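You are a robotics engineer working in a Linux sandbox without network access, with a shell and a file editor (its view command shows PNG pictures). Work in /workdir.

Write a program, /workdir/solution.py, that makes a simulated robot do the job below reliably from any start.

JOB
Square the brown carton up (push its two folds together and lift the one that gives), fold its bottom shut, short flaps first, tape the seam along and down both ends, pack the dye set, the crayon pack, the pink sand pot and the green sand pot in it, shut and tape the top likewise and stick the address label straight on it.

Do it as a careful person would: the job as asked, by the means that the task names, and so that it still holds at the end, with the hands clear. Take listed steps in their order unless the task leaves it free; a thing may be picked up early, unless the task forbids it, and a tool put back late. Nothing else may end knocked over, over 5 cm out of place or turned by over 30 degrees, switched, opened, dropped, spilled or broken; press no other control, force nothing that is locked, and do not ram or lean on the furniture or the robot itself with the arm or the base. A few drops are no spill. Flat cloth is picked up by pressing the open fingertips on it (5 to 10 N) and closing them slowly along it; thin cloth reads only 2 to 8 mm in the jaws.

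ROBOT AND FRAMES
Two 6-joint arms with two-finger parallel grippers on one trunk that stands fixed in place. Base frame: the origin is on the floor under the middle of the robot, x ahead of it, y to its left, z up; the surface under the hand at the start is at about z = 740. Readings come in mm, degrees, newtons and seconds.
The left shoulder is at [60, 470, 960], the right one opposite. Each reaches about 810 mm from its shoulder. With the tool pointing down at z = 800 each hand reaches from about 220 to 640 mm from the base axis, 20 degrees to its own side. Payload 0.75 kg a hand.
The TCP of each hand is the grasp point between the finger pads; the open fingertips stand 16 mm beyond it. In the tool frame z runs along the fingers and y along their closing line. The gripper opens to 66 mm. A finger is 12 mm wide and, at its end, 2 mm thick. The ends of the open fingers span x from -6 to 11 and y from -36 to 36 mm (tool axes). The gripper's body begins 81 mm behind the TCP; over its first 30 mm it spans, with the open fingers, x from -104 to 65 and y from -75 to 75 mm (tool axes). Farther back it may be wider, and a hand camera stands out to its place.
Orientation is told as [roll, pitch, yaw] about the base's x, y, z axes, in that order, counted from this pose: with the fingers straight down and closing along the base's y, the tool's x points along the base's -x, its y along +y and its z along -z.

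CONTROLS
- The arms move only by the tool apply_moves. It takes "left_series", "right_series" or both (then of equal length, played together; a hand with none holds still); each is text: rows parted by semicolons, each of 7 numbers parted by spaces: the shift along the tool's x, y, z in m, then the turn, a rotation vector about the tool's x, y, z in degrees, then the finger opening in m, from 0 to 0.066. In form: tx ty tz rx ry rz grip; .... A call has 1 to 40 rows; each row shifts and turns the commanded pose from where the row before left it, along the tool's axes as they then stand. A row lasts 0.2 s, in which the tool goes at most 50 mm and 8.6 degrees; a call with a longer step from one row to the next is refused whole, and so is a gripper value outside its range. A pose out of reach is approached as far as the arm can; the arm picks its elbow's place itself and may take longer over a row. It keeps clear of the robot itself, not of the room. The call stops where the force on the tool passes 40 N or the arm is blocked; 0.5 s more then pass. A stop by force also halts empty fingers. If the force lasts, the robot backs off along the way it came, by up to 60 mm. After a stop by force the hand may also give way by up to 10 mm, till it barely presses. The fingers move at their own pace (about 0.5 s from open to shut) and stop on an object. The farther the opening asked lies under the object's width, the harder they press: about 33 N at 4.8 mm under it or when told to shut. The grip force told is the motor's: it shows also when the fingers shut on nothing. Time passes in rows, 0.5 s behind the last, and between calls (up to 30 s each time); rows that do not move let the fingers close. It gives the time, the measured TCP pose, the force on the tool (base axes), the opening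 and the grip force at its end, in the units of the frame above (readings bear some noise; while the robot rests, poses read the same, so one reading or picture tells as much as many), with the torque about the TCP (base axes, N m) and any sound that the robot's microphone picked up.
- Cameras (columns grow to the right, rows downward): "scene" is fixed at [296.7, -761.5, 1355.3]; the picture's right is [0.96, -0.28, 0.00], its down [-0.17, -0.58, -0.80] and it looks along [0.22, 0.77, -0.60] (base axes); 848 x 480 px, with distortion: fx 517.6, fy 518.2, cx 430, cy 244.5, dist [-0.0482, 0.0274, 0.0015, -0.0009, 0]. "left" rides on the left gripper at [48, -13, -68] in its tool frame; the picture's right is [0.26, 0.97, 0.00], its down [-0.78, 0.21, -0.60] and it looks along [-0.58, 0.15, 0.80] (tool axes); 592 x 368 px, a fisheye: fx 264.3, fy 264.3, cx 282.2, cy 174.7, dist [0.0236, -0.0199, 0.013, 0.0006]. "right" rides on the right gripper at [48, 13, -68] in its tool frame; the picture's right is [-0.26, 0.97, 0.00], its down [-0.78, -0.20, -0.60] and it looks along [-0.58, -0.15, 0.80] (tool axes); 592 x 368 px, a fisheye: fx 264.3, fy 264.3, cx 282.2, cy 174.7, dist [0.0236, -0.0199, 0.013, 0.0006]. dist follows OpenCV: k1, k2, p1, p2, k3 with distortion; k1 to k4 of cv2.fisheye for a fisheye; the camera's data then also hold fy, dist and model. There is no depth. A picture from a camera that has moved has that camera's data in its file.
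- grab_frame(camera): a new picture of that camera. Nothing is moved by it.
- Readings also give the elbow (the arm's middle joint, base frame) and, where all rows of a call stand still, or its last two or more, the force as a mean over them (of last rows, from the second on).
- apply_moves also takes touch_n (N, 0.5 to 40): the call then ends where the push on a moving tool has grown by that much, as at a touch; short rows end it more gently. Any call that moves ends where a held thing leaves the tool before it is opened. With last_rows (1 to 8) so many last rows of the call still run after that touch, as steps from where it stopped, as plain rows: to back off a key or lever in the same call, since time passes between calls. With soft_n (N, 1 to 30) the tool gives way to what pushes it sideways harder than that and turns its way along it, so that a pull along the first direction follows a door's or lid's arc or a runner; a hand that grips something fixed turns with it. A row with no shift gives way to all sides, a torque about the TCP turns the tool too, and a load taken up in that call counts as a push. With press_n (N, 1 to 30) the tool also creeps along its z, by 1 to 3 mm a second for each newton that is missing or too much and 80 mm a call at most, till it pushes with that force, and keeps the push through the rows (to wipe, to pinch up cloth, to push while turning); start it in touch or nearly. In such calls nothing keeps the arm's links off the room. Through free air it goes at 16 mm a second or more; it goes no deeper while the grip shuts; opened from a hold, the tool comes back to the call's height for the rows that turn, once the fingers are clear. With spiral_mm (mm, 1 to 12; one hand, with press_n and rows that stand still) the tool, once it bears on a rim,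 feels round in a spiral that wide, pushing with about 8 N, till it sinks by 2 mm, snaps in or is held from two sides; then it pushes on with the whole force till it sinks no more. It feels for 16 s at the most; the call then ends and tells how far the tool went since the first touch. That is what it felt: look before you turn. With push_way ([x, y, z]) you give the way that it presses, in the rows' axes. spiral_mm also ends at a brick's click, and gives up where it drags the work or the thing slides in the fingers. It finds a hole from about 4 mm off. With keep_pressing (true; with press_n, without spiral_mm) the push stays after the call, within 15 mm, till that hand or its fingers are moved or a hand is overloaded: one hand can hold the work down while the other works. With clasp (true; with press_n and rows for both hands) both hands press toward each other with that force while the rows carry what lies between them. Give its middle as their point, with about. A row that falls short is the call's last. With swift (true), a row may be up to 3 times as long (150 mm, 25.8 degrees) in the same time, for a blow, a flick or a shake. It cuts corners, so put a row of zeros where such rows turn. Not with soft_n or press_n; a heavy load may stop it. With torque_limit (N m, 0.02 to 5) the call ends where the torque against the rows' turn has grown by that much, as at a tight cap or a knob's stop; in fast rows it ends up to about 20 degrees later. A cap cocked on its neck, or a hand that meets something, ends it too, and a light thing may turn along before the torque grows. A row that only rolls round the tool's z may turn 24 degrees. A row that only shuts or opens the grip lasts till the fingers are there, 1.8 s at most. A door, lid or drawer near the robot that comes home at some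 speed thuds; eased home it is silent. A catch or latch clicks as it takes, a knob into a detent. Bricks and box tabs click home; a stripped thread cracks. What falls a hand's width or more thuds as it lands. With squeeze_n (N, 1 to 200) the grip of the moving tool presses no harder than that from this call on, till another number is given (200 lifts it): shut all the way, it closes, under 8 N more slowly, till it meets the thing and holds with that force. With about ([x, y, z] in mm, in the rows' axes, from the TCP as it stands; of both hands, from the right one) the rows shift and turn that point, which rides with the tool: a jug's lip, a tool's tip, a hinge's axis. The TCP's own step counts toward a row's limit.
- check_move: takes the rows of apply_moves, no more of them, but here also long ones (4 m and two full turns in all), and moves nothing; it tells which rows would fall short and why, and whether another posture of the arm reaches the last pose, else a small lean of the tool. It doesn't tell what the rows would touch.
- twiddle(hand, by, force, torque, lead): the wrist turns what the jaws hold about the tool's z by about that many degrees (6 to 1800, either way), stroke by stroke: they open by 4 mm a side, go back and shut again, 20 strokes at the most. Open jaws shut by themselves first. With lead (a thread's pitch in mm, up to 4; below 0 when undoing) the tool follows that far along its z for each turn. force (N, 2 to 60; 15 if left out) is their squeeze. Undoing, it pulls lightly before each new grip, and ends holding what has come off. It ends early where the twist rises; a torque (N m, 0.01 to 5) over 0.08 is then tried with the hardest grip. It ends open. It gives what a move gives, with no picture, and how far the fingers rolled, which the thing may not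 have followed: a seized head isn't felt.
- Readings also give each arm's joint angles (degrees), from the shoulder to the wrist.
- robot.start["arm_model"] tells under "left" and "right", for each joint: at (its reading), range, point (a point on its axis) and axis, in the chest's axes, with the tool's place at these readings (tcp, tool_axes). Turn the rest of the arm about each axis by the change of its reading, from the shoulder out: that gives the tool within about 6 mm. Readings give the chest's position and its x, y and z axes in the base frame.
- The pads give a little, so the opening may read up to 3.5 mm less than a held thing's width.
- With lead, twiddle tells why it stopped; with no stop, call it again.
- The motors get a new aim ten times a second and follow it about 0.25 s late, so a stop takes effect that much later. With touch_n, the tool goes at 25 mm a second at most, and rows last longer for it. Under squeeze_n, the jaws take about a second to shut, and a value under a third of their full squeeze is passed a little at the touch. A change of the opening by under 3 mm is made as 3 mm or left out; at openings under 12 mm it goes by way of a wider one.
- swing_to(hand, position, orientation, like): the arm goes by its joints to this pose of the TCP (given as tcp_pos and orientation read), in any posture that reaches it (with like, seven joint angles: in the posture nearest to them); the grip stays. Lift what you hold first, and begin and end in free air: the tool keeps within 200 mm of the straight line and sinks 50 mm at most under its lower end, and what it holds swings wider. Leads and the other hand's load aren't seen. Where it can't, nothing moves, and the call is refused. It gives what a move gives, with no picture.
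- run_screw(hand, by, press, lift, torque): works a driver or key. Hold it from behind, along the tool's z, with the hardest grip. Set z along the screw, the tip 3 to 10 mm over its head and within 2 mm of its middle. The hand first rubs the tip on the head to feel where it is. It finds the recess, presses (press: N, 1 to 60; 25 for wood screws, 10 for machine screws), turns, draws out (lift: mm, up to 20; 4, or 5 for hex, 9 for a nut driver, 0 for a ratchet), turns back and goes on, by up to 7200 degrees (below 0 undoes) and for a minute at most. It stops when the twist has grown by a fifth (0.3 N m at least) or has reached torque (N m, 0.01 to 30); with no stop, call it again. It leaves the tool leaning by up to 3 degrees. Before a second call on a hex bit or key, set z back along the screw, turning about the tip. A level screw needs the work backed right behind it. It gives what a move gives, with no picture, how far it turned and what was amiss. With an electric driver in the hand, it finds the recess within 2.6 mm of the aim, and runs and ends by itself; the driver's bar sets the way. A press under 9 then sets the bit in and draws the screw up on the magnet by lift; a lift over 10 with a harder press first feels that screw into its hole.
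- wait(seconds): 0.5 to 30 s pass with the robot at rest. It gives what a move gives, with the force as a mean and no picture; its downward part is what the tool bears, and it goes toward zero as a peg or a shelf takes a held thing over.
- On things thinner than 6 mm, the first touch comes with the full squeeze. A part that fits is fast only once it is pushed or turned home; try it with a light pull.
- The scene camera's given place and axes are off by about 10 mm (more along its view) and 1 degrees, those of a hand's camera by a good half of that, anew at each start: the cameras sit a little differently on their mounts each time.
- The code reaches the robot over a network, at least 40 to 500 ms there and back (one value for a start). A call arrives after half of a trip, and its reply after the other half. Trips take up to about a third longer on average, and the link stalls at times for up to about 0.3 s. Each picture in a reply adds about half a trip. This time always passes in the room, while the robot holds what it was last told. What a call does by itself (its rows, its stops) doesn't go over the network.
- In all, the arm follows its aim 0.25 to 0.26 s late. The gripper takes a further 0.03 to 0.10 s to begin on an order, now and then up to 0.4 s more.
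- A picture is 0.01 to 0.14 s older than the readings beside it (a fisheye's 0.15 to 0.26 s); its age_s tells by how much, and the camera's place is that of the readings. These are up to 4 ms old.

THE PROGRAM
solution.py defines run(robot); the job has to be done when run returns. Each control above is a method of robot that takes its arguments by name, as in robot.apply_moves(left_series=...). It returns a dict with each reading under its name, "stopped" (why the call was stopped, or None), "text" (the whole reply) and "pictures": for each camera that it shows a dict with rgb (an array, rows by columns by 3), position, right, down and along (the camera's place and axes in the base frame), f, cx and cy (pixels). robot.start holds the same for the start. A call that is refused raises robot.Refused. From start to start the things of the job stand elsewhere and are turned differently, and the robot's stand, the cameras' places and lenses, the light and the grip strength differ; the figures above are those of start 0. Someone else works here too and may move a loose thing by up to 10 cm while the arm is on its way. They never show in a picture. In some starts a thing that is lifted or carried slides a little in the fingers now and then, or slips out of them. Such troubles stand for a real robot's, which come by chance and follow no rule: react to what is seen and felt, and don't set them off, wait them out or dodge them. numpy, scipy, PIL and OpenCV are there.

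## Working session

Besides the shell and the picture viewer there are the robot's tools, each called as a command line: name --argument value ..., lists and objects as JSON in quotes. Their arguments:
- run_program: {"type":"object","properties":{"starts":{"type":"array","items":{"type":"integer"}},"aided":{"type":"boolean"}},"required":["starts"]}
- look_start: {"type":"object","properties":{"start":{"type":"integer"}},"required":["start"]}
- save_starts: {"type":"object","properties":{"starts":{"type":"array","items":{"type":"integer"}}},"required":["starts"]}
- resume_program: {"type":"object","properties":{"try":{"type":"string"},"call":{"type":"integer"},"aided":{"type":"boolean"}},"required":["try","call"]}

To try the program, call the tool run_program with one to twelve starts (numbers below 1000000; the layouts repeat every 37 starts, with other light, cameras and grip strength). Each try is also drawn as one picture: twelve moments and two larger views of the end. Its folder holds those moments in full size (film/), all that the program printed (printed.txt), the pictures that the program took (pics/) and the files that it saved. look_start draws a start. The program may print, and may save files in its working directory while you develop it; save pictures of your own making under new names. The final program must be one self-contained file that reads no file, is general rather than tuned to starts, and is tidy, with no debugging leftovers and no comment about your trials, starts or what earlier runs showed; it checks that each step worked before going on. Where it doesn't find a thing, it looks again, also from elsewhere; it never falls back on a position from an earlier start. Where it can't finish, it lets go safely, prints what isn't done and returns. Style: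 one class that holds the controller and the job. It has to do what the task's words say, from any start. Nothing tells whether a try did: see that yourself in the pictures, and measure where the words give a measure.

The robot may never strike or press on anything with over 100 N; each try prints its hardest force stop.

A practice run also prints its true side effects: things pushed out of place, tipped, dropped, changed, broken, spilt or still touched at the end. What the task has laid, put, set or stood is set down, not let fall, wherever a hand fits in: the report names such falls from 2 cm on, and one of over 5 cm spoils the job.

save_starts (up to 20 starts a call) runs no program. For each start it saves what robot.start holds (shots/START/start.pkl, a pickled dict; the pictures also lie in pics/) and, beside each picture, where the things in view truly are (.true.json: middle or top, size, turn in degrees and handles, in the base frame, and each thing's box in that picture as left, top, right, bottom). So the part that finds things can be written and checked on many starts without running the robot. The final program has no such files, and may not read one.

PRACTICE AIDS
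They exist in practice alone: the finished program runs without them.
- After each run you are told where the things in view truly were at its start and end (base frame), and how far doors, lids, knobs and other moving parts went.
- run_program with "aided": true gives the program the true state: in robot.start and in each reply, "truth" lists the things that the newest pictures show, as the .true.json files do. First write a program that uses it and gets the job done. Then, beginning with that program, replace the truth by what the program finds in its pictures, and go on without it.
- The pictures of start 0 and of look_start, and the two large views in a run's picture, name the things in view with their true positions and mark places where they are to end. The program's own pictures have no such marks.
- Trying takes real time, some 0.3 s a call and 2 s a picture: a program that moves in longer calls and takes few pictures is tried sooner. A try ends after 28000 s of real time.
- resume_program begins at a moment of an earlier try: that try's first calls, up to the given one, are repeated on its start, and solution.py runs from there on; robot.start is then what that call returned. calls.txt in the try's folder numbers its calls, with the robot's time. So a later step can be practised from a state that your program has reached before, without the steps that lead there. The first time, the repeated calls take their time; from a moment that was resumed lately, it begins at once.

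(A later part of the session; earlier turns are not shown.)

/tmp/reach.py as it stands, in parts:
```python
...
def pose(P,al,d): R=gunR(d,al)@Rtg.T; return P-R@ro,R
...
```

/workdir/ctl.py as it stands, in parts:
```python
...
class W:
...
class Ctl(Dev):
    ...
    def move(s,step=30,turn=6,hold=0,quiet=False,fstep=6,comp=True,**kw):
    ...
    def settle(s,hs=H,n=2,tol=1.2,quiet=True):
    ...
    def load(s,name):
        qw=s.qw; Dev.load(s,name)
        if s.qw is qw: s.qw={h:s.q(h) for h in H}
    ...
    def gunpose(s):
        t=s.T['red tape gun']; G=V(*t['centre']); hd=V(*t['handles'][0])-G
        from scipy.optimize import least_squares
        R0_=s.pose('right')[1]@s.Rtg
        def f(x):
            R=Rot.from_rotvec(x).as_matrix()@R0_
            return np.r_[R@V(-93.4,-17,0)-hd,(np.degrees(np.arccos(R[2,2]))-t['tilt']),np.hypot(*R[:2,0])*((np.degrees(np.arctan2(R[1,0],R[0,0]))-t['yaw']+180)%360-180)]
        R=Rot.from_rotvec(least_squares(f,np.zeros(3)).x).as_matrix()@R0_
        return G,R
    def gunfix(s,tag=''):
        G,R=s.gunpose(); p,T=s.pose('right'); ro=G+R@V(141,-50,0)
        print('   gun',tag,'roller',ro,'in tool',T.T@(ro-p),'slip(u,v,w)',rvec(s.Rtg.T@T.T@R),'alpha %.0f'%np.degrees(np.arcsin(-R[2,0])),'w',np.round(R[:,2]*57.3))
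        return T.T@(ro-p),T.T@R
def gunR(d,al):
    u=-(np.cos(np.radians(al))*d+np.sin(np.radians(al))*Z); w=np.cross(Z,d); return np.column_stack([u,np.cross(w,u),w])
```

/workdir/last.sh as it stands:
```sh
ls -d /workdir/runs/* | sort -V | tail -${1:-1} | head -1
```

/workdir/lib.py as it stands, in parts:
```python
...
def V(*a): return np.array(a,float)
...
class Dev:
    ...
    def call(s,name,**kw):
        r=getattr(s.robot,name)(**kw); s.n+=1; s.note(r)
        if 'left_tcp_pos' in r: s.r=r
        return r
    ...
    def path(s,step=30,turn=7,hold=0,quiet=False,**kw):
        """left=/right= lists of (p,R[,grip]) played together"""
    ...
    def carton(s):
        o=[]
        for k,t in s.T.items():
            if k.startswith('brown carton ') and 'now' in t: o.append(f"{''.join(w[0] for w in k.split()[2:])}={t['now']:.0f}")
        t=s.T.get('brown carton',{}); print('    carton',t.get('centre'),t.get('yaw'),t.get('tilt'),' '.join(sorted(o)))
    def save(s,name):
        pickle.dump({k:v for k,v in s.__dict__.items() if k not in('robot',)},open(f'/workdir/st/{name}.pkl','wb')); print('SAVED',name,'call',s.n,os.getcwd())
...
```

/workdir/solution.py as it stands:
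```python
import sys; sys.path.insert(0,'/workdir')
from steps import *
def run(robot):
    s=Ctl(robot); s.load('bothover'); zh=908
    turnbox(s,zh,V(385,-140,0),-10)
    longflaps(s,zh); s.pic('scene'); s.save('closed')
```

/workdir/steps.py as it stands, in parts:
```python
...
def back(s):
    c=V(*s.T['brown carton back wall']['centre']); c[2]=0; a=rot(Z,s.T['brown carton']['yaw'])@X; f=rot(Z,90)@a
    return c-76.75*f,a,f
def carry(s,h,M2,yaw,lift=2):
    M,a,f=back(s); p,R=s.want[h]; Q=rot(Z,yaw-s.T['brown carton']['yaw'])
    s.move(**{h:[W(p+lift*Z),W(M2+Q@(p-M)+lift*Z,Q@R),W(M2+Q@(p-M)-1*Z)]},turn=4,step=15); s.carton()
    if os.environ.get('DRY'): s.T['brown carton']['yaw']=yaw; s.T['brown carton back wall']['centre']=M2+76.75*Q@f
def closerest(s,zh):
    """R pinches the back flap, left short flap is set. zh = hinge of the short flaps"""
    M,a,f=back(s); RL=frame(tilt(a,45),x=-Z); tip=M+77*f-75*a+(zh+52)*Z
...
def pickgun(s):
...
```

View /workdir/runs/037_start9/pics/164_scene.png

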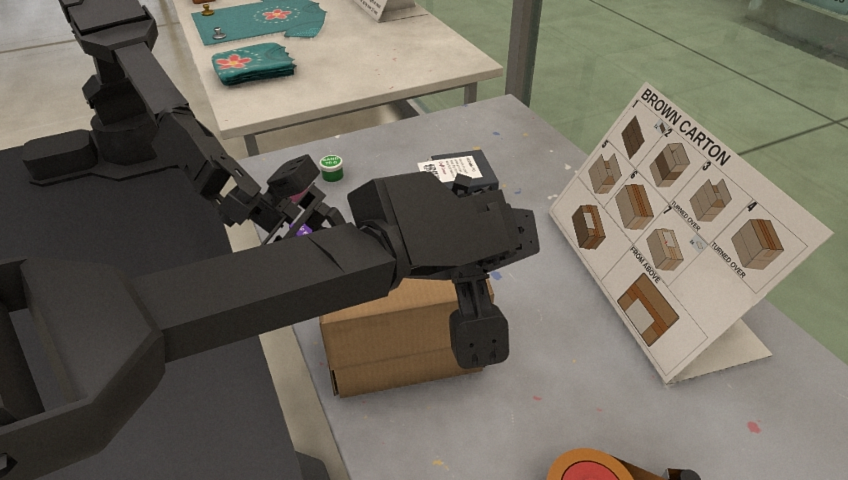

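```bash
cd /workdir; cat runs/037_start9/log.txt | tail -30; ls runs; cat mont.py; cat /tmp/reach2.py; ls runs/017_start9/pics runs/016_start9/pics runs/015_start9/pics
```

```text
[106|252]  r p=[ 298.  -167.4  974.3] e=[ 0.6 -1.6  0.3] eo=[0.2 0.2 0.2] F=[-0.4 -0.5  4.5] g=2.4/23.4  
[107|255]  r p=[ 370.9 -217.8  974.2] e=[0.5 1.4 1.2] eo=[ 0.4 -0.2 -0.7] F=[0.8 0.9 5.5] g=2.4/23.3  
    carton [366.0, -214.0, 864.0] -12.0 90 bbf=1 btf=1 bw=93 fbf=0 ftf=0 lbf=91 ltf=-1 lw=87 rbf=92 rtf=1 rw=87
    carton [366.0, -214.0, 864.0] -12.0 90 bbf=1 btf=1 bw=93 fbf=0 ftf=0 lbf=91 ltf=-1 lw=87 rbf=92 rtf=1 rw=87
[112|271]  l p=[440.4 -53.4 978.9] e=[3.6 1.6 3.6] eo=[-0.6 -0.4 -0.1] F=[-6.9  9.4 -1.1] g=59.7/0.1  
[112|271]  r p=[ 399.9 -240.1  976.7] e=[ 1.9 -2.5  1.4] eo=[-0.7 -0.1 -1.2] F=[-3.8 -4.3  0.7] g=59.4/0.0  
    carton [366.0, -215.0, 864.0] -12.0 90 bbf=3 btf=1 bw=93 fbf=4 ftf=0 lbf=91 ltf=-1 lw=87 rbf=92 rtf=1 rw=87
[113|272]  l p=[440.3 -62.  978.2] e=[5.4 2.  2.5] eo=[-0.6 -0.8 -0.6] F=[-6.5 13.9 -0.6] g=59.7/0.0  
[113|272]  r p=[ 401.2 -231.   976.3] e=[ 1.3 -2.4  0.6] eo=[-0.6 -0.5 -0.8] F=[-5.4 -7.5  1. ] g=59.4/0.0  
    carton [366.0, -215.0, 864.0] -12.0 90 bbf=13 btf=1 bw=93 fbf=13 ftf=0 lbf=91 ltf=-1 lw=87 rbf=92 rtf=1 rw=87
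[114|273]  l p=[442.2 -73.  970.2] e=[11.   8.4 -1.6] eo=[-0.3 -0.8 -0.1] F=[-6.6 16.1  1. ] g=59.7/0.0  
[114|273]  r p=[ 404.  -215.7  968.5] e=[ 0.4 -4.5 -3.3] eo=[-1.2 -0.1 -0.4] F=[-8.  -9.5 -1.7] g=59.7/0.5  
    carton [363.0, -222.0, 864.0] -13.0 90 bbf=18 btf=-0 bw=93 fbf=38 ftf=2 lbf=91 ltf=-1 lw=87 rbf=92 rtf=1 rw=87
[115|275]  l p=[443.1 -84.8 960.6] e=[15.1 11.6 -1.5] eo=[ 0.  -0.4  0.4] F=[-4.4 12.8  3. ] g=59.7/0.0  
[115|275]  r p=[ 407.5 -202.9  958.2] e=[ 0.7 -6.7 -3.9] eo=[-1.4 -0.2 -0.7] F=[-5.5 -9.5  2.8] g=59.7/0.0  
    carton [363.0, -221.0, 864.0] -13.0 90 bbf=40 btf=0 bw=93 fbf=55 ftf=1 lbf=91 ltf=-1 lw=87 rbf=92 rtf=1 rw=87
[116|276]  l p=[439.1 -98.2 950.4] e=[13.4  9.1  2.7] eo=[-0.2  0.   0.8] F=[-1.6  9.3  8.5] g=59.9/0.0  
[116|276]  r p=[ 411.2 -191.   944.4] e=[ 2.1 -5.7 -3.3] eo=[-0.9  0.1 -0.9] F=[-4.7 -6.8  4.6] g=59.4/0.0  
    carton [361.0, -227.0, 864.0] -13.0 90 bbf=63 btf=-4 bw=93 fbf=77 ftf=6 lbf=91 ltf=-1 lw=87 rbf=92 rtf=1 rw=87
[117|278]  l p=[ 439.3 -102.   936.7] e=[14.7 10.5  4.6] eo=[-0.4  0.4  0.9] F=[ 0.8  5.9 13.9] g=60.2/1.2  
[117|278]  r p=[ 411.9 -188.4  929.9] e=[ 1.7 -8.3 -2.2] eo=[-1.3  0.4 -1.5] F=[-1.8 -5.4  9.5] g=59.4/0.0  
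    carton [361.0, -227.0, 864.0] -13.0 90 bbf=90 btf=-4 bw=93 fbf=90 ftf=6 lbf=91 ltf=-1 lw=87 rbf=92 rtf=1 rw=87
    carton [361.0, -227.0, 864.0] -13.0 90 bbf=90 btf=-4 bw=93 fbf=90 ftf=6 lbf=91 ltf=-1 lw=87 rbf=92 rtf=1 rw=87
    carton [361.0, -224.0, 864.0] -13.0 90 bbf=53 btf=-2 bw=93 fbf=90 ftf=3 lbf=91 ltf=-1 lw=87 rbf=92 rtf=1 rw=87
[121|294]  l p=[ 316.8 -125.   927.3] e=[ 2.5  0.7 -2.6] eo=[ 0.5 -0.6  0.2] F=[ 0.4 -0.9  7.1] g=65.6/0.1  
    carton [361.0, -224.0, 864.0] -13.0 90 bbf=89 btf=-2 bw=93 fbf=90 ftf=3 lbf=91 ltf=-1 lw=87 rbf=92 rtf=1 rw=87
[122|295]  l p=[ 316.6 -125.1  926.6] e=[ 2.3  0.6 -3.3] eo=[-0.   0.   0.7] F=[-0.3  1.8 12.6] g=65.6/0.2  
    carton [361.0, -224.0, 864.0] -13.0 90 bbf=90 btf=-2 bw=93 fbf=90 ftf=3 lbf=91 ltf=-1 lw=87 rbf=92 rtf=1 rw=87
    carton [361.0, -223.0, 864.0] -13.0 90 bbf=90 btf=-1 bw=93 fbf=90 ftf=2 lbf=91 ltf=-1 lw=87 rbf=92 rtf=1 rw=87
SAVED closed call 124 /workdir/runs/037_start9
003_start26
004_start26
005_start0
006_start9
007_start9
008_start9
009_start9
010_start9
011_start2
011_start9
012_start9
013_start9
014_start9
015_start9
016_start9
017_start9
018_start9
019_start9
020_start9
021_start9
022_start9
023_start9
024_start9
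025_start9
026_start9
027_start9
028_start9
029_start9
030_start9
031_start9
032_start9
033_start9
034_start9
035_start9
036_start9
037_start9
import sys,glob
from PIL import Image,ImageDraw
# mont.py out cols width files...
out,cols,w=sys.argv[1],int(sys.argv[2]),int(sys.argv[3]); fs=sys.argv[4:]
ims=[Image.open(f).convert('RGB') for f in fs]; h=max(int(m.height*w/m.width) for m in ims)
W=Image.new('RGB',(w*cols,h*((len(ims)+cols-1)//cols)))
for i,(m,f) in enumerate(zip(ims,fs)):
    m=m.resize((w,int(m.height*w/m.width)),Image.LANCZOS); ImageDraw.Draw(m).text((3,3),f.split('/')[-1],fill='yellow'); W.paste(m,((i%cols)*w,(i//cols)*h))
W.save(out)
exec(open('/tmp/reach.py').read().split('for al2')[0])
for yaw,M in((0,(380,-160)),(-20,(400,-140)),(-45,(390,-140))):
    a=rot(Z,yaw)@X; Mm=V(*M,0); print(yaw,M)
    for zt in (915,847):
        for s_,z,al in [(123,zt-45,88),(123,zt+12,88),(100,zt+12,60),(0,zt+12,50),(-110,zt+12,30),(-125,zt-50,30)]:
            p,R=pose(Mm+s_*a+z*Z,al,-a); print('  ',s_,z,al,p,ik('right',p,R),ik('right',p,R,True))
R=frame(tilt(X,28),y=Y);print(ik('right',V(400,-520,760),R))
runs/015_start9/pics:
000_left.json
000_left.png
000_right.json
000_right.png
000_scene.json
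000_scene.png
002_right.json
002_right.png
007_right.json
007_right.png
014_right.json
014_right.png
017_right.json
017_right.png
020_left.json
020_left.png
021_scene.json
021_scene.png

runs/016_start9/pics:
000_left.json
000_left.png
000_right.json
000_right.png
000_scene.json
000_scene.png
002_right.json
002_right.png
014_right.json
014_right.png
029_right.json
029_right.png
045_right.json
045_right.png
061_right.json
061_right.png

runs/017_start9/pics:
000_left.json
000_left.png
000_right.json
000_right.png
000_scene.json
000_scene.png
002_right.json
002_right.png
013_left.json
013_left.png
018_left.json
018_left.png
024_left.json
024_left.png
029_left.json
029_left.png
030_scene.json
030_scene.png
```

```bash
cd /workdir; python3 mont.py v/a.png 2 800 runs/017_start9/pics/002_right.png runs/017_start9/pics/013_left.png runs/017_start9/pics/018_left.png runs/015_start9/pics/014_right.png; cat runs/017_start9/solution.py; cat runs/018_start9/solution.py
```

```text
import sys; sys.path.insert(0,'/workdir')
from ctl import *
def run(robot):
    s=Ctl(robot)
    R=ori([0,25,10]); s.go('right',V(420,-500,960),R,quiet=True); s.pic('right')
    t=s.T['red tape gun']; G=V(*t['centre']); u=rot(Z,t['yaw'])@X; v=np.cross(Z,u); Rg=np.column_stack([u,v,Z])
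    beta,ut=28,-40
    R=frame(tilt(u,beta),y=v); P=G+ut*u-17*v; P[2]=746; P=tool(P,R)
    s.Rtg=frame(tilt(u,34),y=v).T@Rg
    s.go('right',P+70*Z,R,g=50,quiet=True); s.settle('right')
    s.go('right',P,step=15); s.go('right',g=0); s.gunfix()
    s.by('right',150*Z,F=4*Z,step=15); s.gunfix()
    ro,Rtg=s.gunfix()
    def at(P,al,d=-X,**k): R=gunR(d,al)@Rtg.T; return W(P-R@ro,R,**k)
    RL=frame(tilt(-Y,45),x=-Z)
    s.move(right=at(V(520,-220,850),50),left=W(tool(V(440,-70,780),RL),RL),step=20,turn=5); s.pic('left'); s.gunfix()
    s.touch('left',-40*Z); s.go('left',F=-10*Z)
    ro,Rtg=s.gunfix()
    s.move(right=at(V(520,-220,785),50),step=15); s.gunfix(); s.pic('left')
    s.save('gunair')
    for z in (772,764,756,748):
        s.move(right=at(V(520,-220,z),50),step=5); s.gunfix()
    s.pic('left')
    for x in (490,450,410):
        s.move(right=at(V(x,-220,748),50),step=8); s.gunfix(); s.carton()
    s.pic('left'); s.pic('scene')
    print([t for t in s.r['truth'] if 'tape' in t['name']], list(s.T))
    s.save('gunlaid')
import sys; sys.path.insert(0,'/workdir')
from ctl import *
def run(robot):
    s=Ctl(robot); s.load('gunlaid')
    ro,Rtg=s.gunfix()
    def at(P,al,d=-X,**k): R=gunR(d,al)@Rtg.T; return W(P-R@ro,R,**k)
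    s.move(right=[at(V(420,-220,800),50),at(V(520,-220,800),75)],step=20); s.gunfix()
    s.move(right=at(V(520,-220,762),75),step=8); s.gunfix()
    for F in (4,8,12):
        s.go('right',F=-F*Z); s.gunfix()
    s.pic('left')
    for x in (500,470,430):
        s.move(right=at(V(x,-220,762),75),step=8); s.gunfix()
    s.pic('left'); s.pic('scene')
    s.save('gunlaid2')
```

View /workdir/v/a.png

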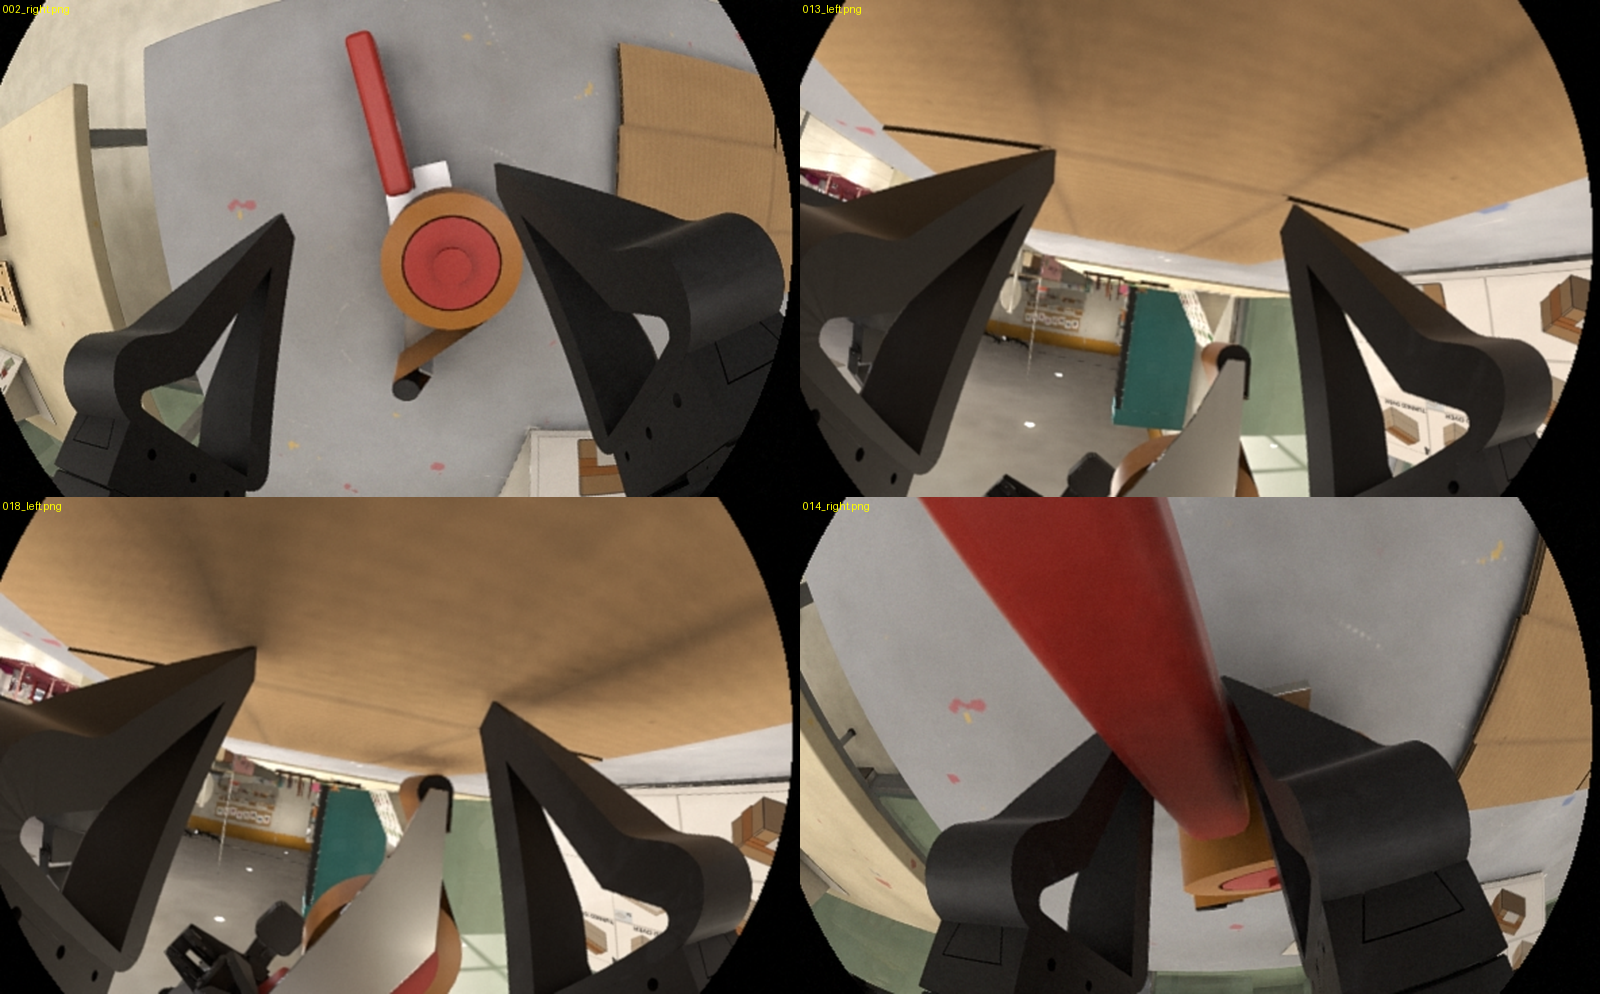

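```bash
cd /workdir; cat > solution.py <<'E'
import sys; sys.path.insert(0,'/workdir')
from steps import *
def run(robot):
    s=Ctl(robot); s.load('closed')
    known=set(s.T)
    pickgun(s); s.pic('scene')
    ro,Rtg=s.gunfix(); M,a,f=back(s); M=V(*s.T['brown carton inside']['top']); M[2]=0; zt=915.5
    def at(x,z,al,**k): R=gunR(-a,al)@Rtg.T; return W(M+x*a+(zt+z)*Z-R@ro,R,**k)
    def rep():
        G,R=s.gunpose(); r=G+R@V(141,-50,0)-M-zt*Z; print('   roller a,f,z',V(r@a,r@f,r[2]),'alpha %.0f'%np.degrees(np.arctan2(-R[2,0],R[:,0]@a)),'w',V(R[:,2]@a,R[:,2]@f,R[2,2])*57.3); s.carton()
        for k in s.T:
            if k not in known: print('   NEW',s.T[k])
    s.move(right=[W(s.want['right'][0]+120*Z),at(160,60,60),at(160,0,92)],step=25,turn=5); ro,Rtg=s.gunfix(); rep()
    s.move(right=at(150,-45,92),step=12); s.settle('right'); ro,Rtg=s.gunfix(); rep()
    s.save('gunready')
    for x in (135,126,118,108):
        s.move(right=at(x,-45,92),step=5); rep()
    for z in (-30,-15,0):
        s.move(right=at(108,z,92),step=5); rep()
    s.pic('scene')
    for x,z,al in ((108,8,88),(100,9,80),(80,9,70),(50,9,65)):
        s.move(right=at(x,z,al),step=5,turn=3); rep()
    s.pic('scene'); s.pic('left'); rep()
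    s.save('gunmid')
E
python3 dry.py closed; tail -5 /tmp/dry/log.txt
```

```text
    carton [361.0, -223.0, 864.0] -13.0 90 bbf=90 btf=-1 bw=93 fbf=90 ftf=2 lbf=91 ltf=-1 lw=87 rbf=92 rtf=1 rw=87
[145|352]  r p=[ 419.1 -278.6  889.8] e=[ 4.6  3.7 10.7] eo=[ 0.5 -1.7  0.4] F=[ 1.   1.3 -3.1] g=59.4/0.0  
   roller a,f,z [ 291.9 -315.1 -146.5] alpha 0 w [ 0.  -0.  57.3]
    carton [361.0, -223.0, 864.0] -13.0 90 bbf=90 btf=-1 bw=93 fbf=90 ftf=2 lbf=91 ltf=-1 lw=87 rbf=92 rtf=1 rw=87
[147|353]  r p=[ 418.9 -280.6  891.7] e=[1.8 2.2 7.5] eo=[ 0.4 -1.5  0.3] F=[ 1.   1.3 -3.1] g=59.4/0.0  /workdir/ctl.py:106: RuntimeWarning: invalid value encountered in arccos
  return np.r_[R@V(-93.4,-17,0)-hd,(np.degrees(np.arccos(R[2,2]))-t['tilt']),np.hypot(*R[:2,0])*((np.degrees(np.arctan2(R[1,0],R[0,0]))-t['yaw']+180)%360-180)]
Traceback (most recent call last):
  File "/workdir/dry.py", line 36, in <module>
    runpy.run_path('/workdir/solution.py')['run'](m)
    ~~~~~~~~~~~~~~~~~~~~~~~~~~~~~~~~~~~~~~~~~~~~~^^^
  File "/workdir/solution.py", line 22, in run
    s.move(right=at(x,z,al),step=5,turn=3); rep()
                                            ~~~^^
  File "/workdir/solution.py", line 10, in rep
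    G,R=s.gunpose(); r=G+R@V(141,-50,0)-M-zt*Z; print('   roller a,f,z',V(r@a,r@f,r[2]),'alpha %.0f'%np.degrees(np.arctan2(-R[2,0],R[:,0]@a)),'w',V(R[:,2]@a,R[:,2]@f,R[2,2])*57.3); s.carton()
        ~~~~~~~~~^^
  File "/workdir/ctl.py", line 107, in gunpose
    R=Rot.from_rotvec(least_squares(f,np.zeros(3)).x).as_matrix()@R0_
                      ~~~~~~~~~~~~~^^^^^^^^^^^^^^^
ValueError: array must not contain infs or NaNs
```

```bash
cd /workdir; python3 - <<'E'
t=open('ctl.py').read()
t=t.replace("""        t=s.T['red tape gun']; G=V(*t['centre']); hd""","""        if os.environ.get('DRY'):
            p,T=s.pose('right'); R=T@s.Rtg; return p+T@V(-165,-42,98)-R@V(141,-50,0),R
        t=s.T['red tape gun']; G=V(*t['centre']); hd""").replace("np.arccos(R[2,2])","np.arccos(np.clip(R[2,2],-1,1))")
open('ctl.py','w').write(t)
E
python3 dry.py closed; grep -v carton /tmp/dry/log.txt | tail -8
```

```text
   roller a,f,z [106.8   1.   13.4] alpha 87 w [  0.3 -57.3  -0.3]
[147|338]  r p=[ 481.2 -161.2 1125.8] e=[-4.6  0.4  5.4] eo=[ 0.  -1.1  0.3] F=[ 1.   1.3 -3.1] g=59.4/0.0  
   roller a,f,z [99.2  0.3 14.2] alpha 79 w [  0.3 -57.3  -0.3]
[148|341]  r p=[ 428.8 -150.  1123.5] e=[-4.3 -0.6  4.6] eo=[ 0.  -1.2  0.2] F=[ 1.   1.3 -3.1] g=59.4/0.0  
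   roller a,f,z [79.9 -0.6 14.1] alpha 69 w [  0.2 -57.3  -0.3]
[149|343]  r p=[ 383.6 -140.2 1120.1] e=[-3.8 -1.4  4.2] eo=[ 0.3 -0.9 -0. ] F=[ 1.   1.3 -3.1] g=59.4/0.0  
   roller a,f,z [49.2 -0.7 13.8] alpha 64 w [ -0.  -57.3  -0.4]
   roller a,f,z [49.2 -0.7 13.8] alpha 64 w [ -0.  -57.3  -0.4]dry ok, time 343.3999999999999
```

resume_program --try "037_start9" --call 124 --aided true

```text
start 9: the program ran to its end; ended at 347 s after 27 calls; force stops 0; side effects: party carton back bottom is still touched; party carton front bottom is still touched; party gun is still touched; picture: runs/038_start9/film.png
truly, at the start (base frame, mm): brown carton middle [437.0, -64.0, 742.0], turned -93.0 degrees; dye set middle [321.0, 134.0, 756.0], turned 102.0 degrees; brown carton inside top [395.0, -62.0, 818.0], turned -93.0 degrees; crayon pack middle [460.0, 193.0, 751.0], turned 107.0 degrees; sand pot middle [335.0, 304.0, 759.0], turned -78.0 degrees; sand pot middle [422.0, 339.0, 759.0], turned -13.0 degrees; address label middle [611.0, 151.0, 815.0], turned -103.0 degrees; brown carton left bottom flap middle [356.0, -25.0, 748.0], turned to 0.0 degrees (shut 90.0, open 0.0); brown carton front bottom flap middle [351.0, -60.0, 742.0], turned to 0.0 degrees (shut 90.0, open 0.0); brown carton left wall middle [439.0, -29.0, 748.0], turned to 2.0 degrees (shut 90.0, open 0.0); brown carton back bottom flap middle [343.0, -209.0, 751.0], turned to 0.0 degrees (shut 90.0, open 0.0); brown carton left top flap middle [521.0, -33.0, 748.0], turned to 0.0 degrees (shut 90.0, open 0.0); brown carton back wall middle [429.0, -214.0, 751.0], turned to 178.0 degrees (shut 90.0, open 0.0); brown carton front top flap middle [523.0, -69.0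, 742.0], turned to 0.0 degrees (shut 90.0, open 0.0); brown carton right bottom flap middle [345.0, -245.0, 744.0], turned to -0.0 degrees (shut 90.0, open 0.0); brown carton right wall middle [427.0, -249.0, 744.0], turned to 2.0 degrees (shut 90.0, open 0.0)
truly, at the end (base frame, mm): brown carton middle [361.0, -223.0, 864.0], turned -13.0 degrees; dye set middle [321.0, 134.0, 756.0], turned 102.0 degrees; brown carton inside top [379.0, -148.0, 906.0], turned -13.0 degrees; crayon pack middle [461.0, 194.0, 751.0], turned 107.0 degrees; address label middle [611.0, 151.0, 815.0], turned -103.0 degrees; brown carton left bottom flap middle [310.0, -133.0, 908.0], turned to 90.3 degrees (shut 90.0, open 0.0); brown carton left wall middle [273.0, -123.0, 864.0], turned to 87.4 degrees (shut 90.0, open 0.0); red tape gun middle [409.0, -160.0, 1080.0], turned -9.0 degrees; brown carton front bottom flap middle [370.0, -185.0, 912.0], turned to 90.3 degrees (shut 90.0, open 0.0); brown carton back bottom flap middle [394.0, -112.0, 912.0], turned to 90.3 degrees (shut 90.0, open 0.0); brown carton back wall middle [402.0, -74.0, 864.0], turned to 92.6 degrees (shut 90.0, open 0.0); brown carton left top flap middle [272.0, -123.0, 782.0], turned to -1.2 degrees (shut 90.0, open 0.0); brown carton right bottom flap middle [454.0, -163.0, 907.0], turned to 91.7 degrees (shut 90.0, open 0.0); brown carton front top flap middle [362.0, -221.0, 778.0], turned to 2.0 degrees (shut 90.0, open 0.0); brown carton right wall middle [491.0, -173.0, 864.0], turned to 87.4 degrees (shut 90.0, open 0.0); brown carton right top flap middle [490.0, -174.0, 782.0], turned to 0.8 degrees (shut 90.0, open 0.0)
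truly, parts that move: brown carton left bottom flap turns from 90 (shut) to 0 (open) degrees: 0 at the start, 0 to 91.3 on the way, 90.3 at the end; brown carton front bottom flap turns from 90 (shut) to 0 (open) degrees: 0 at the start, -1.4 to 90.3 on the way, 90.3 at the end; brown carton left wall turns from 90 (shut) to 0 (open) degrees: 2 at the start, 2 to 87.4 on the way, 87.4 at the end; brown carton back bottom flap turns from 90 (shut) to 0 (open) degrees: 0 at the start, 0 to 90.4 on the way, 90.3 at the end; brown carton left top flap turns from 90 (shut) to 0 (open) degrees: 0 at the start, -1.2 to 0 on the way, -1.2 at the end; brown carton back wall turns from 90 (shut) to 0 (open) degrees: 178 at the start, 92.6 to 178 on the way, 92.6 at the end; brown carton front top flap turns from 90 (shut) to 0 (open) degrees: 0 at the start, 0 to 5.7 on the way, 2 at the end; brown carton right bottom flap turns from 90 (shut) to 0 (open) degrees: -0 at the start, -0 to 91.9 on the way, 91.7 at the end
```

```bash
cd /workdir; bash lg; ls $(bash last.sh)/pics
```

```text
[130|310]  r p=[ 398.1 -524.4  762.1] e=[-2.1 -3.4  2. ] eo=[-0.7  0.3 -0.3] F=[-2.6  1.5  2.6] g=49.4/0.0  
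[131|311]  r p=[ 399.6 -524.9  762. ] e=[-0.6 -3.9  1.9] eo=[-0.6 -0.1 -0.5] F=[-2.5  0.2  3.2] g=21.6/22.9  
   gun  roller [ 592.5 -519.7  769. ] in tool [-171.9  -26.7   83.8] slip(u,v,w) [ 0.6 -6.   0.6] alpha 0 w [ 0. -0. 57.]
[132|314]  r p=[ 398.4 -520.5  908.1] e=[-1.8  0.5 -2. ] eo=[0.2 0.2 0.2] F=[ 0.6 -0.1 -8.4] g=21.6/22.9  
   gun  roller [ 594.6 -518.   893.9] in tool [-164.6  -32.5  102.7] slip(u,v,w) [-1.5  0.8 -0.3] alpha 7 w [ 7.  2. 57.]
   gun  roller [ 594.8 -515.5  894.7] in tool [-165.6  -30.1  102.3] slip(u,v,w) [-1.5  0.9  0.3] alpha 7 w [ 7.  2. 57.]
[134|322]  r p=[ 581.2 -187.3 1107.4] e=[ 8.  -4.4 -1.1] eo=[ 1.2 -0.5  0.1] F=[-8.6 -1.9 -6.7] g=21.6/23.3  
   gun  roller [ 539.2 -180.3  908.9] in tool [-168.4  -35.1  107.7] slip(u,v,w) [ 2.4 -0.3  0. ] alpha 88 w [-16. -55.   0.]
   roller a,f,z [164.3   4.8  -6.6] alpha 92 w [ -3.7 -57.2   0.1]
    carton [361.0, -223.0, 864.0] -13.0 90 bbf=90 btf=-1 bw=93 fbf=90 ftf=2 lbf=90 ltf=-1 lw=87 rbf=92 rtf=1 rw=87
[135|324]  r p=[ 574.2 -188.6 1067.6] e=[ 8.  -2.5 -1.5] eo=[ 1.1 -0.8  0.2] F=[-1.4  0.2 -2.7] g=21.6/23.3  
   gun  roller [ 522.7 -184.6  871.1] in tool [-169.2  -36.9  106.9] slip(u,v,w) [ 1.5 -0.4 -0.3] alpha 88 w [-12. -56.   0.]
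   roller a,f,z [149.2  -3.1 -44.4] alpha 92 w [  0.9 -57.3   0.1]
    carton [361.0, -223.0, 864.0] -13.0 90 bbf=90 btf=-1 bw=93 fbf=90 ftf=2 lbf=90 ltf=-1 lw=87 rbf=92 rtf=1 rw=87
SAVED gunready call 137 /workdir/runs/038_start9
[138|328]  r p=[ 551.5 -184.1 1070.6] e=[-0.7 -1.5  1.2] eo=[-0.1 -0.1  0.2] F=[11.4  2.5 -4.1] g=21.6/23.2  
   roller a,f,z [133.7  -2.8 -43.4] alpha 92 w [  1.  -57.3   0.1]
    carton [361.0, -223.0, 864.0] -13.0 90 bbf=90 btf=-1 bw=93 fbf=90 ftf=2 lbf=90 ltf=-1 lw=87 rbf=92 rtf=1 rw=87
[139|329]  r p=[ 544.3 -183.4 1071. ] e=[ 0.9 -2.8  1.6] eo=[-0.3 -0.8  0.3] F=[11.4  2.6 -3.6] g=21.6/23.2  
   roller a,f,z [131.1  -2.  -43.7] alpha 91 w [ -1.2 -57.3   0.1]
    carton [361.0, -223.0, 864.0] -13.0 90 bbf=90 btf=-1 bw=93 fbf=90 ftf=2 lbf=90 ltf=-1 lw=87 rbf=92 rtf=1 rw=87
[140|330]  r p=[ 538.7 -186.  1072.2] e=[ 3.1 -7.2  2.8] eo=[-0.5 -1.9  0.2] F=[13.1  1.9 -3.1] g=21.6/22.6  
   roller a,f,z [132.   -9.1 -43.1] alpha 89 w [  2.  -57.3   0.3]
    carton [361.0, -223.0, 864.0] -13.0 90 bbf=90 btf=-1 bw=93 fbf=90 ftf=2 lbf=90 ltf=-1 lw=87 rbf=92 rtf=1 rw=87
[141|331]  r p=[ 530.7 -186.1 1072.9] e=[ 4.8 -9.6  3.5] eo=[-0.8 -2.5  0.2] F=[13.1  1.  -2.8] g=21.9/22.4  
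   roller a,f,z [129.   -7.9 -43.4] alpha 88 w [ -0.7 -57.3   0.1]
    carton [361.0, -223.0, 864.0] -13.0 90 bbf=90 btf=-1 bw=93 fbf=90 ftf=2 lbf=90 ltf=-1 lw=87 rbf=92 rtf=1 rw=87
[142|333]  r p=[ 529.6 -186.  1085.7] e=[ 3.7 -9.5  1.3] eo=[-0.6 -2.4  0.3] F=[ 4.6  0.6 -7.5] g=21.9/22.5  
   roller a,f,z [131.5  -8.4 -32.2] alpha 87 w [  0.2 -57.3   0. ]
    carton [361.0, -223.0, 864.0] -13.0 90 bbf=90 btf=-1 bw=93 fbf=90 ftf=2 lbf=90 ltf=-1 lw=87 rbf=92 rtf=1 rw=87
[143|334]  r p=[ 529.7 -185.7 1100.1] e=[ 3.8 -9.2  0.7] eo=[-0.6 -2.1  0.2] F=[ 4.8  0.1 -8.7] g=21.9/22.8  
   roller a,f,z [130.1  -7.8 -16.7] alpha 87 w [ -0.5 -57.3  -0. ]
    carton [361.0, -223.0, 864.0] -13.0 90 bbf=90 btf=-1 bw=93 fbf=90 ftf=2 lbf=90 ltf=-1 lw=87 rbf=92 rtf=1 rw=87
[144|336]  r p=[ 528.2 -183.6 1119. ] e=[ 2.3 -7.1  4.6] eo=[-0.2 -1.5 -0.1] F=[ 3.4  0.6 -6.5] g=21.9/23.2  
   roller a,f,z [126.   -5.9   2.7] alpha 88 w [  0.8 -57.3  -0.2]
    carton [361.0, -223.0, 864.0] -13.0 90 bbf=90 btf=-1 bw=93 fbf=90 ftf=2 lbf=90 ltf=-1 lw=87 rbf=92 rtf=1 rw=87
[146|337]  r p=[ 511.6 -174.9 1127.7] e=[-0.6 -1.5  2.8] eo=[-0.2 -0.3  0.5] F=[10.1  2.5 -2.2] g=21.9/23.1  
   roller a,f,z [116.3   2.   10.1] alpha 86 w [ -0.5 -57.3  -1.1]
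    carton [361.0, -223.0, 864.0] -13.0 90 bbf=90 btf=-1 bw=93 fbf=90 ftf=2 lbf=90 ltf=-1 lw=87 rbf=92 rtf=1 rw=87
[147|340]  r p=[ 474.4 -167.3 1130.4] e=[-2.5 -2.1  2.5] eo=[ 0.   0.1 -0.1] F=[ 8.4  2.5 -3. ] g=21.6/23.2  
   roller a,f,z [104.5   0.   13.1] alpha 78 w [  1.1 -57.3  -1. ]
    carton [361.0, -223.0, 864.0] -13.0 90 bbf=90 btf=-1 bw=93 fbf=90 ftf=2 lbf=90 ltf=-1 lw=87 rbf=92 rtf=1 rw=87
[148|343]  r p=[ 419.9 -156.6 1126. ] e=[-3.1 -3.8  1.1] eo=[ 0.1  0.1 -0.4] F=[ 6.9  3.1 -2.7] g=21.6/23.5  
   roller a,f,z [84.3 -0.1 15.1] alpha 68 w [  2.5 -57.2  -0.9]
    carton [361.0, -223.0, 864.0] -13.0 90 bbf=90 btf=-1 bw=93 fbf=90 ftf=2 lbf=90 ltf=-1 lw=87 rbf=92 rtf=1 rw=87
[149|346]  r p=[ 373.8 -147.7 1121.8] e=[-3.  -5.6  0.8] eo=[-0.1  0.3 -0.4] F=[ 6.2  3.1 -2.8] g=21.6/22.5  
   roller a,f,z [53.1 -1.4 16.3] alpha 63 w [  1.8 -57.3  -1. ]
    carton [361.0, -223.0, 864.0] -13.0 90 bbf=90 btf=-1 bw=93 fbf=90 ftf=2 lbf=90 ltf=-1 lw=87 rbf=92 rtf=1 rw=87
   roller a,f,z [53.1 -1.4 16.3] alpha 63 w [  1.8 -57.3  -1. ]
    carton [361.0, -223.0, 864.0] -13.0 90 bbf=90 btf=-1 bw=93 fbf=90 ftf=2 lbf=90 ltf=-1 lw=87 rbf=92 rtf=1 rw=87
SAVED gunmid call 151 /workdir/runs/038_start9
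166_scene.json
166_scene.png
168_right.json
168_right.png
176_scene.json
176_scene.png
189_scene.json
189_scene.png
194_scene.json
194_scene.png
195_left.json
195_left.png
```

```bash
cd /workdir; d=runs/038_start9/pics; python3 mont.py v/a.png 2 848 $d/176_scene.png $d/189_scene.png $d/194_scene.png $d/195_left.png
```

```text
(no output)
```

View /workdir/v/a.png

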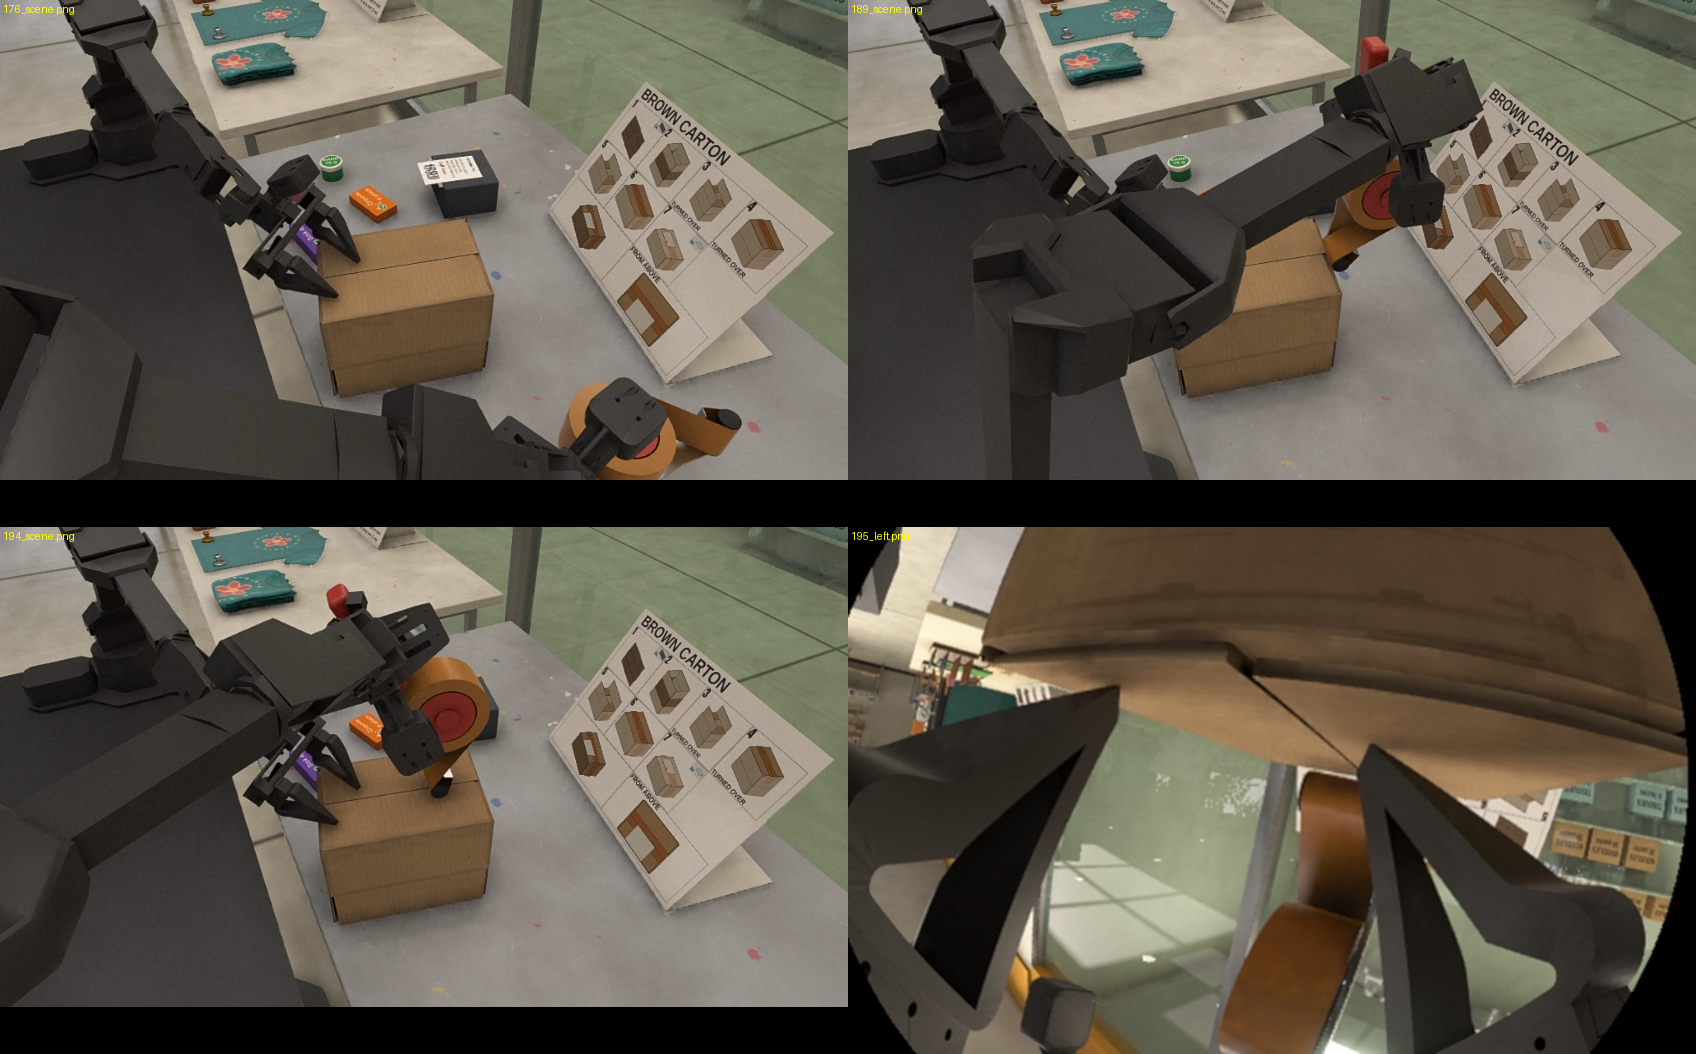

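```bash
cd /workdir; cat >> steps.py <<'E'
class Gun:
    def __init__(g,s,zt=915.5):
        g.s=s; g.known=set(s.T); g.zt=zt; g.fix(); g.box()
    def box(g):
        s=g.s; M,g.a,g.f=back(s); g.M=V(*s.T['brown carton inside']['top']); g.M[2]=0
    def fix(g): g.ro,g.Rtg=g.s.gunfix()
    def at(g,x,z,al,y=0,**k): R=gunR(-g.a,al)@g.Rtg.T; return W(g.M+x*g.a+y*g.f+(g.zt+z)*Z-R@g.ro,R,**k)
    def rep(g,c=True):
        s,a,f=g.s,g.a,g.f; G,R=s.gunpose(); r=G+R@V(141,-50,0)-g.M-g.zt*Z
        print('   roller a,f,z',V(r@a,r@f,r[2]),'alpha %.0f'%np.degrees(np.arctan2(-R[2,0],R[:,0]@a)),'w',V(R[:,2]@a,R[:,2]@f,R[2,2])*57.3)
        if c: s.carton()
        for k in s.T:
            if k not in g.known: print('   NEW',s.T[k])
E
cat > solution.py <<'E'
import sys; sys.path.insert(0,'/workdir')
from steps import *
def run(robot):
    s=Ctl(robot); s.load('gunmid'); g=Gun(s); at=g.at
    s.move(right=at(53,11,65,F=-9*Z),step=5); g.rep(); s.call('wait',seconds=2)
    s.move(right=at(35,11,65),step=4); g.rep(); s.pic('scene')
    s.move(right=at(95,11,65),step=5); g.rep(); s.pic('scene')
    s.move(right=at(95,11,40),step=5,turn=3); g.rep()
    s.move(right=at(75,11,40),step=5); g.rep(); s.pic('scene')
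    s.move(right=at(95,11,95),step=5,turn=3); g.rep()
    s.move(right=at(50,11,95),step=5); g.rep(); s.pic('scene')
    s.move(right=at(50,50,80,F=0*Z),step=10); g.rep(); s.pic('scene'); s.pic('left')
    s.save('gunmid2')
E
python3 dry.py gunmid
```

```text
Traceback (most recent call last):
  File "/workdir/dry.py", line 36, in <module>
    runpy.run_path('/workdir/solution.py')['run'](m)
    ~~~~~~~~~~~~~~~~~~~~~~~~~~~~~~~~~~~~~~~~~~~~~^^^
  File "/workdir/solution.py", line 9, in run
    s.move(right=at(75,11,40),step=5); g.rep(); s.pic('scene')
    ~~~~~~^^^^^^^^^^^^^^^^^^^^^^^^^^^
  File "/workdir/ctl.py", line 54, in move
    q=s.joints(h,p,R,q0); way=np.clip(way+(q-q0)/.12,-1,1) if comp else way; q0=q
  File "/workdir/ctl.py", line 21, in joints
    if q is None or (q<LIM[:,0]).any() or (q>LIM[:,1]).any(): raise RuntimeError(f'unreachable {h} {p} {rpy(R)} {q}')
                                                              ^^^^^^^^^^^^^^^^^^^^^^^^^^^^^^^^^^^^^^^^^^^^^^^^^^^^^^^
RuntimeError: unreachable right [ 347.6 -129.4 1081.8] [ 64.9  32.2 -54.4] [ 49.9 -14.9 126.8 196.7   0.8 -71.8]
```

resume_program --try "038_start9" --call 151 --aided true

```text
start 9: the program ran to its end; ended at 371 s after 15 calls; force stops 0; side effects: party carton front bottom is still touched; party gun is still touched; picture: runs/039_start9/film.png
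truly, at the start (base frame, mm): brown carton middle [437.0, -64.0, 742.0], turned -93.0 degrees; dye set middle [321.0, 134.0, 756.0], turned 102.0 degrees; brown carton inside top [395.0, -62.0, 818.0], turned -93.0 degrees; crayon pack middle [460.0, 193.0, 751.0], turned 107.0 degrees; sand pot middle [335.0, 304.0, 759.0], turned -78.0 degrees; sand pot middle [422.0, 339.0, 759.0], turned -13.0 degrees; address label middle [611.0, 151.0, 815.0], turned -103.0 degrees; brown carton left bottom flap middle [356.0, -25.0, 748.0], turned to 0.0 degrees (shut 90.0, open 0.0); brown carton front bottom flap middle [351.0, -60.0, 742.0], turned to 0.0 degrees (shut 90.0, open 0.0); brown carton left wall middle [439.0, -29.0, 748.0], turned to 2.0 degrees (shut 90.0, open 0.0); brown carton back bottom flap middle [343.0, -209.0, 751.0], turned to 0.0 degrees (shut 90.0, open 0.0); brown carton left top flap middle [521.0, -33.0, 748.0], turned to 0.0 degrees (shut 90.0, open 0.0); brown carton back wall middle [429.0, -214.0, 751.0], turned to 178.0 degrees (shut 90.0, open 0.0); brown carton front top flap middle [523.0, -69.0, 742.0], turned to 0.0 degrees (shut 90.0, open 0.0); brown carton right bottom flap middle [345.0, -245.0, 744.0], turned to -0.0 degrees (shut 90.0, open 0.0); brown carton right wall middle [427.0, -249.0, 744.0], turned to 2.0 degrees (shut 90.0, open 0.0)
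truly, at the end (base frame, mm): brown carton middle [362.0, -221.0, 864.0], turned -13.0 degrees; dye set middle [321.0, 134.0, 756.0], turned 102.0 degrees; brown carton inside top [379.0, -146.0, 906.0], turned -13.0 degrees; crayon pack middle [461.0, 194.0, 751.0], turned 107.0 degrees; sand pot middle [335.0, 304.0, 759.0], turned -78.0 degrees; sand pot middle [422.0, 339.0, 759.0], turned -13.0 degrees; address label middle [611.0, 151.0, 815.0], turned -103.0 degrees; brown carton left bottom flap middle [310.0, -132.0, 908.0], turned to 90.2 degrees (shut 90.0, open 0.0); brown carton left wall middle [273.0, -122.0, 864.0], turned to 87.4 degrees (shut 90.0, open 0.0); red tape gun middle [441.0, -172.0, 1118.0], turned -10.0 degrees; brown carton front bottom flap middle [370.0, -184.0, 912.0], turned to 90.3 degrees (shut 90.0, open 0.0); brown carton back bottom flap middle [394.0, -110.0, 912.0], turned to 90.3 degrees (shut 90.0, open 0.0); brown carton back wall middle [403.0, -73.0, 864.0], turned to 92.6 degrees (shut 90.0, open 0.0); brown carton left top flap middle [272.0, -121.0, 782.0], turned to -1.2 degrees (shut 90.0, open 0.0); brown carton right bottom flap middle [454.0, -162.0, 907.0], turned to 91.7 degrees (shut 90.0, open 0.0); brown carton front top flap middle [362.0, -220.0, 778.0], turned to 0.8 degrees (shut 90.0, open 0.0)
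truly, parts that move: brown carton left bottom flap turns from 90 (shut) to 0 (open) degrees: 0 at the start, 0 to 90.8 on the way, 90.2 at the end; brown carton front bottom flap turns from 90 (shut) to 0 (open) degrees: 0 at the start, 0 to 90.3 on the way, 90.3 at the end; brown carton left wall turns from 90 (shut) to 0 (open) degrees: 2 at the start, 2 to 87.4 on the way, 87.4 at the end; brown carton back bottom flap turns from 90 (shut) to 0 (open) degrees: 0 at the start, 0 to 90.4 on the way, 90.3 at the end; brown carton left top flap turns from 90 (shut) to 0 (open) degrees: 0 at the start, -1.2 to 0 on the way, -1.2 at the end; brown carton back wall turns from 90 (shut) to 0 (open) degrees: 178 at the start, 92.6 to 178 on the way, 92.6 at the end; brown carton front top flap turns from 90 (shut) to 0 (open) degrees: 0 at the start, 0 to 2.4 on the way, 0.8 at the end; brown carton right bottom flap turns from 90 (shut) to 0 (open) degrees: -0 at the start, -0 to 91.8 on the way, 91.7 at the end
```

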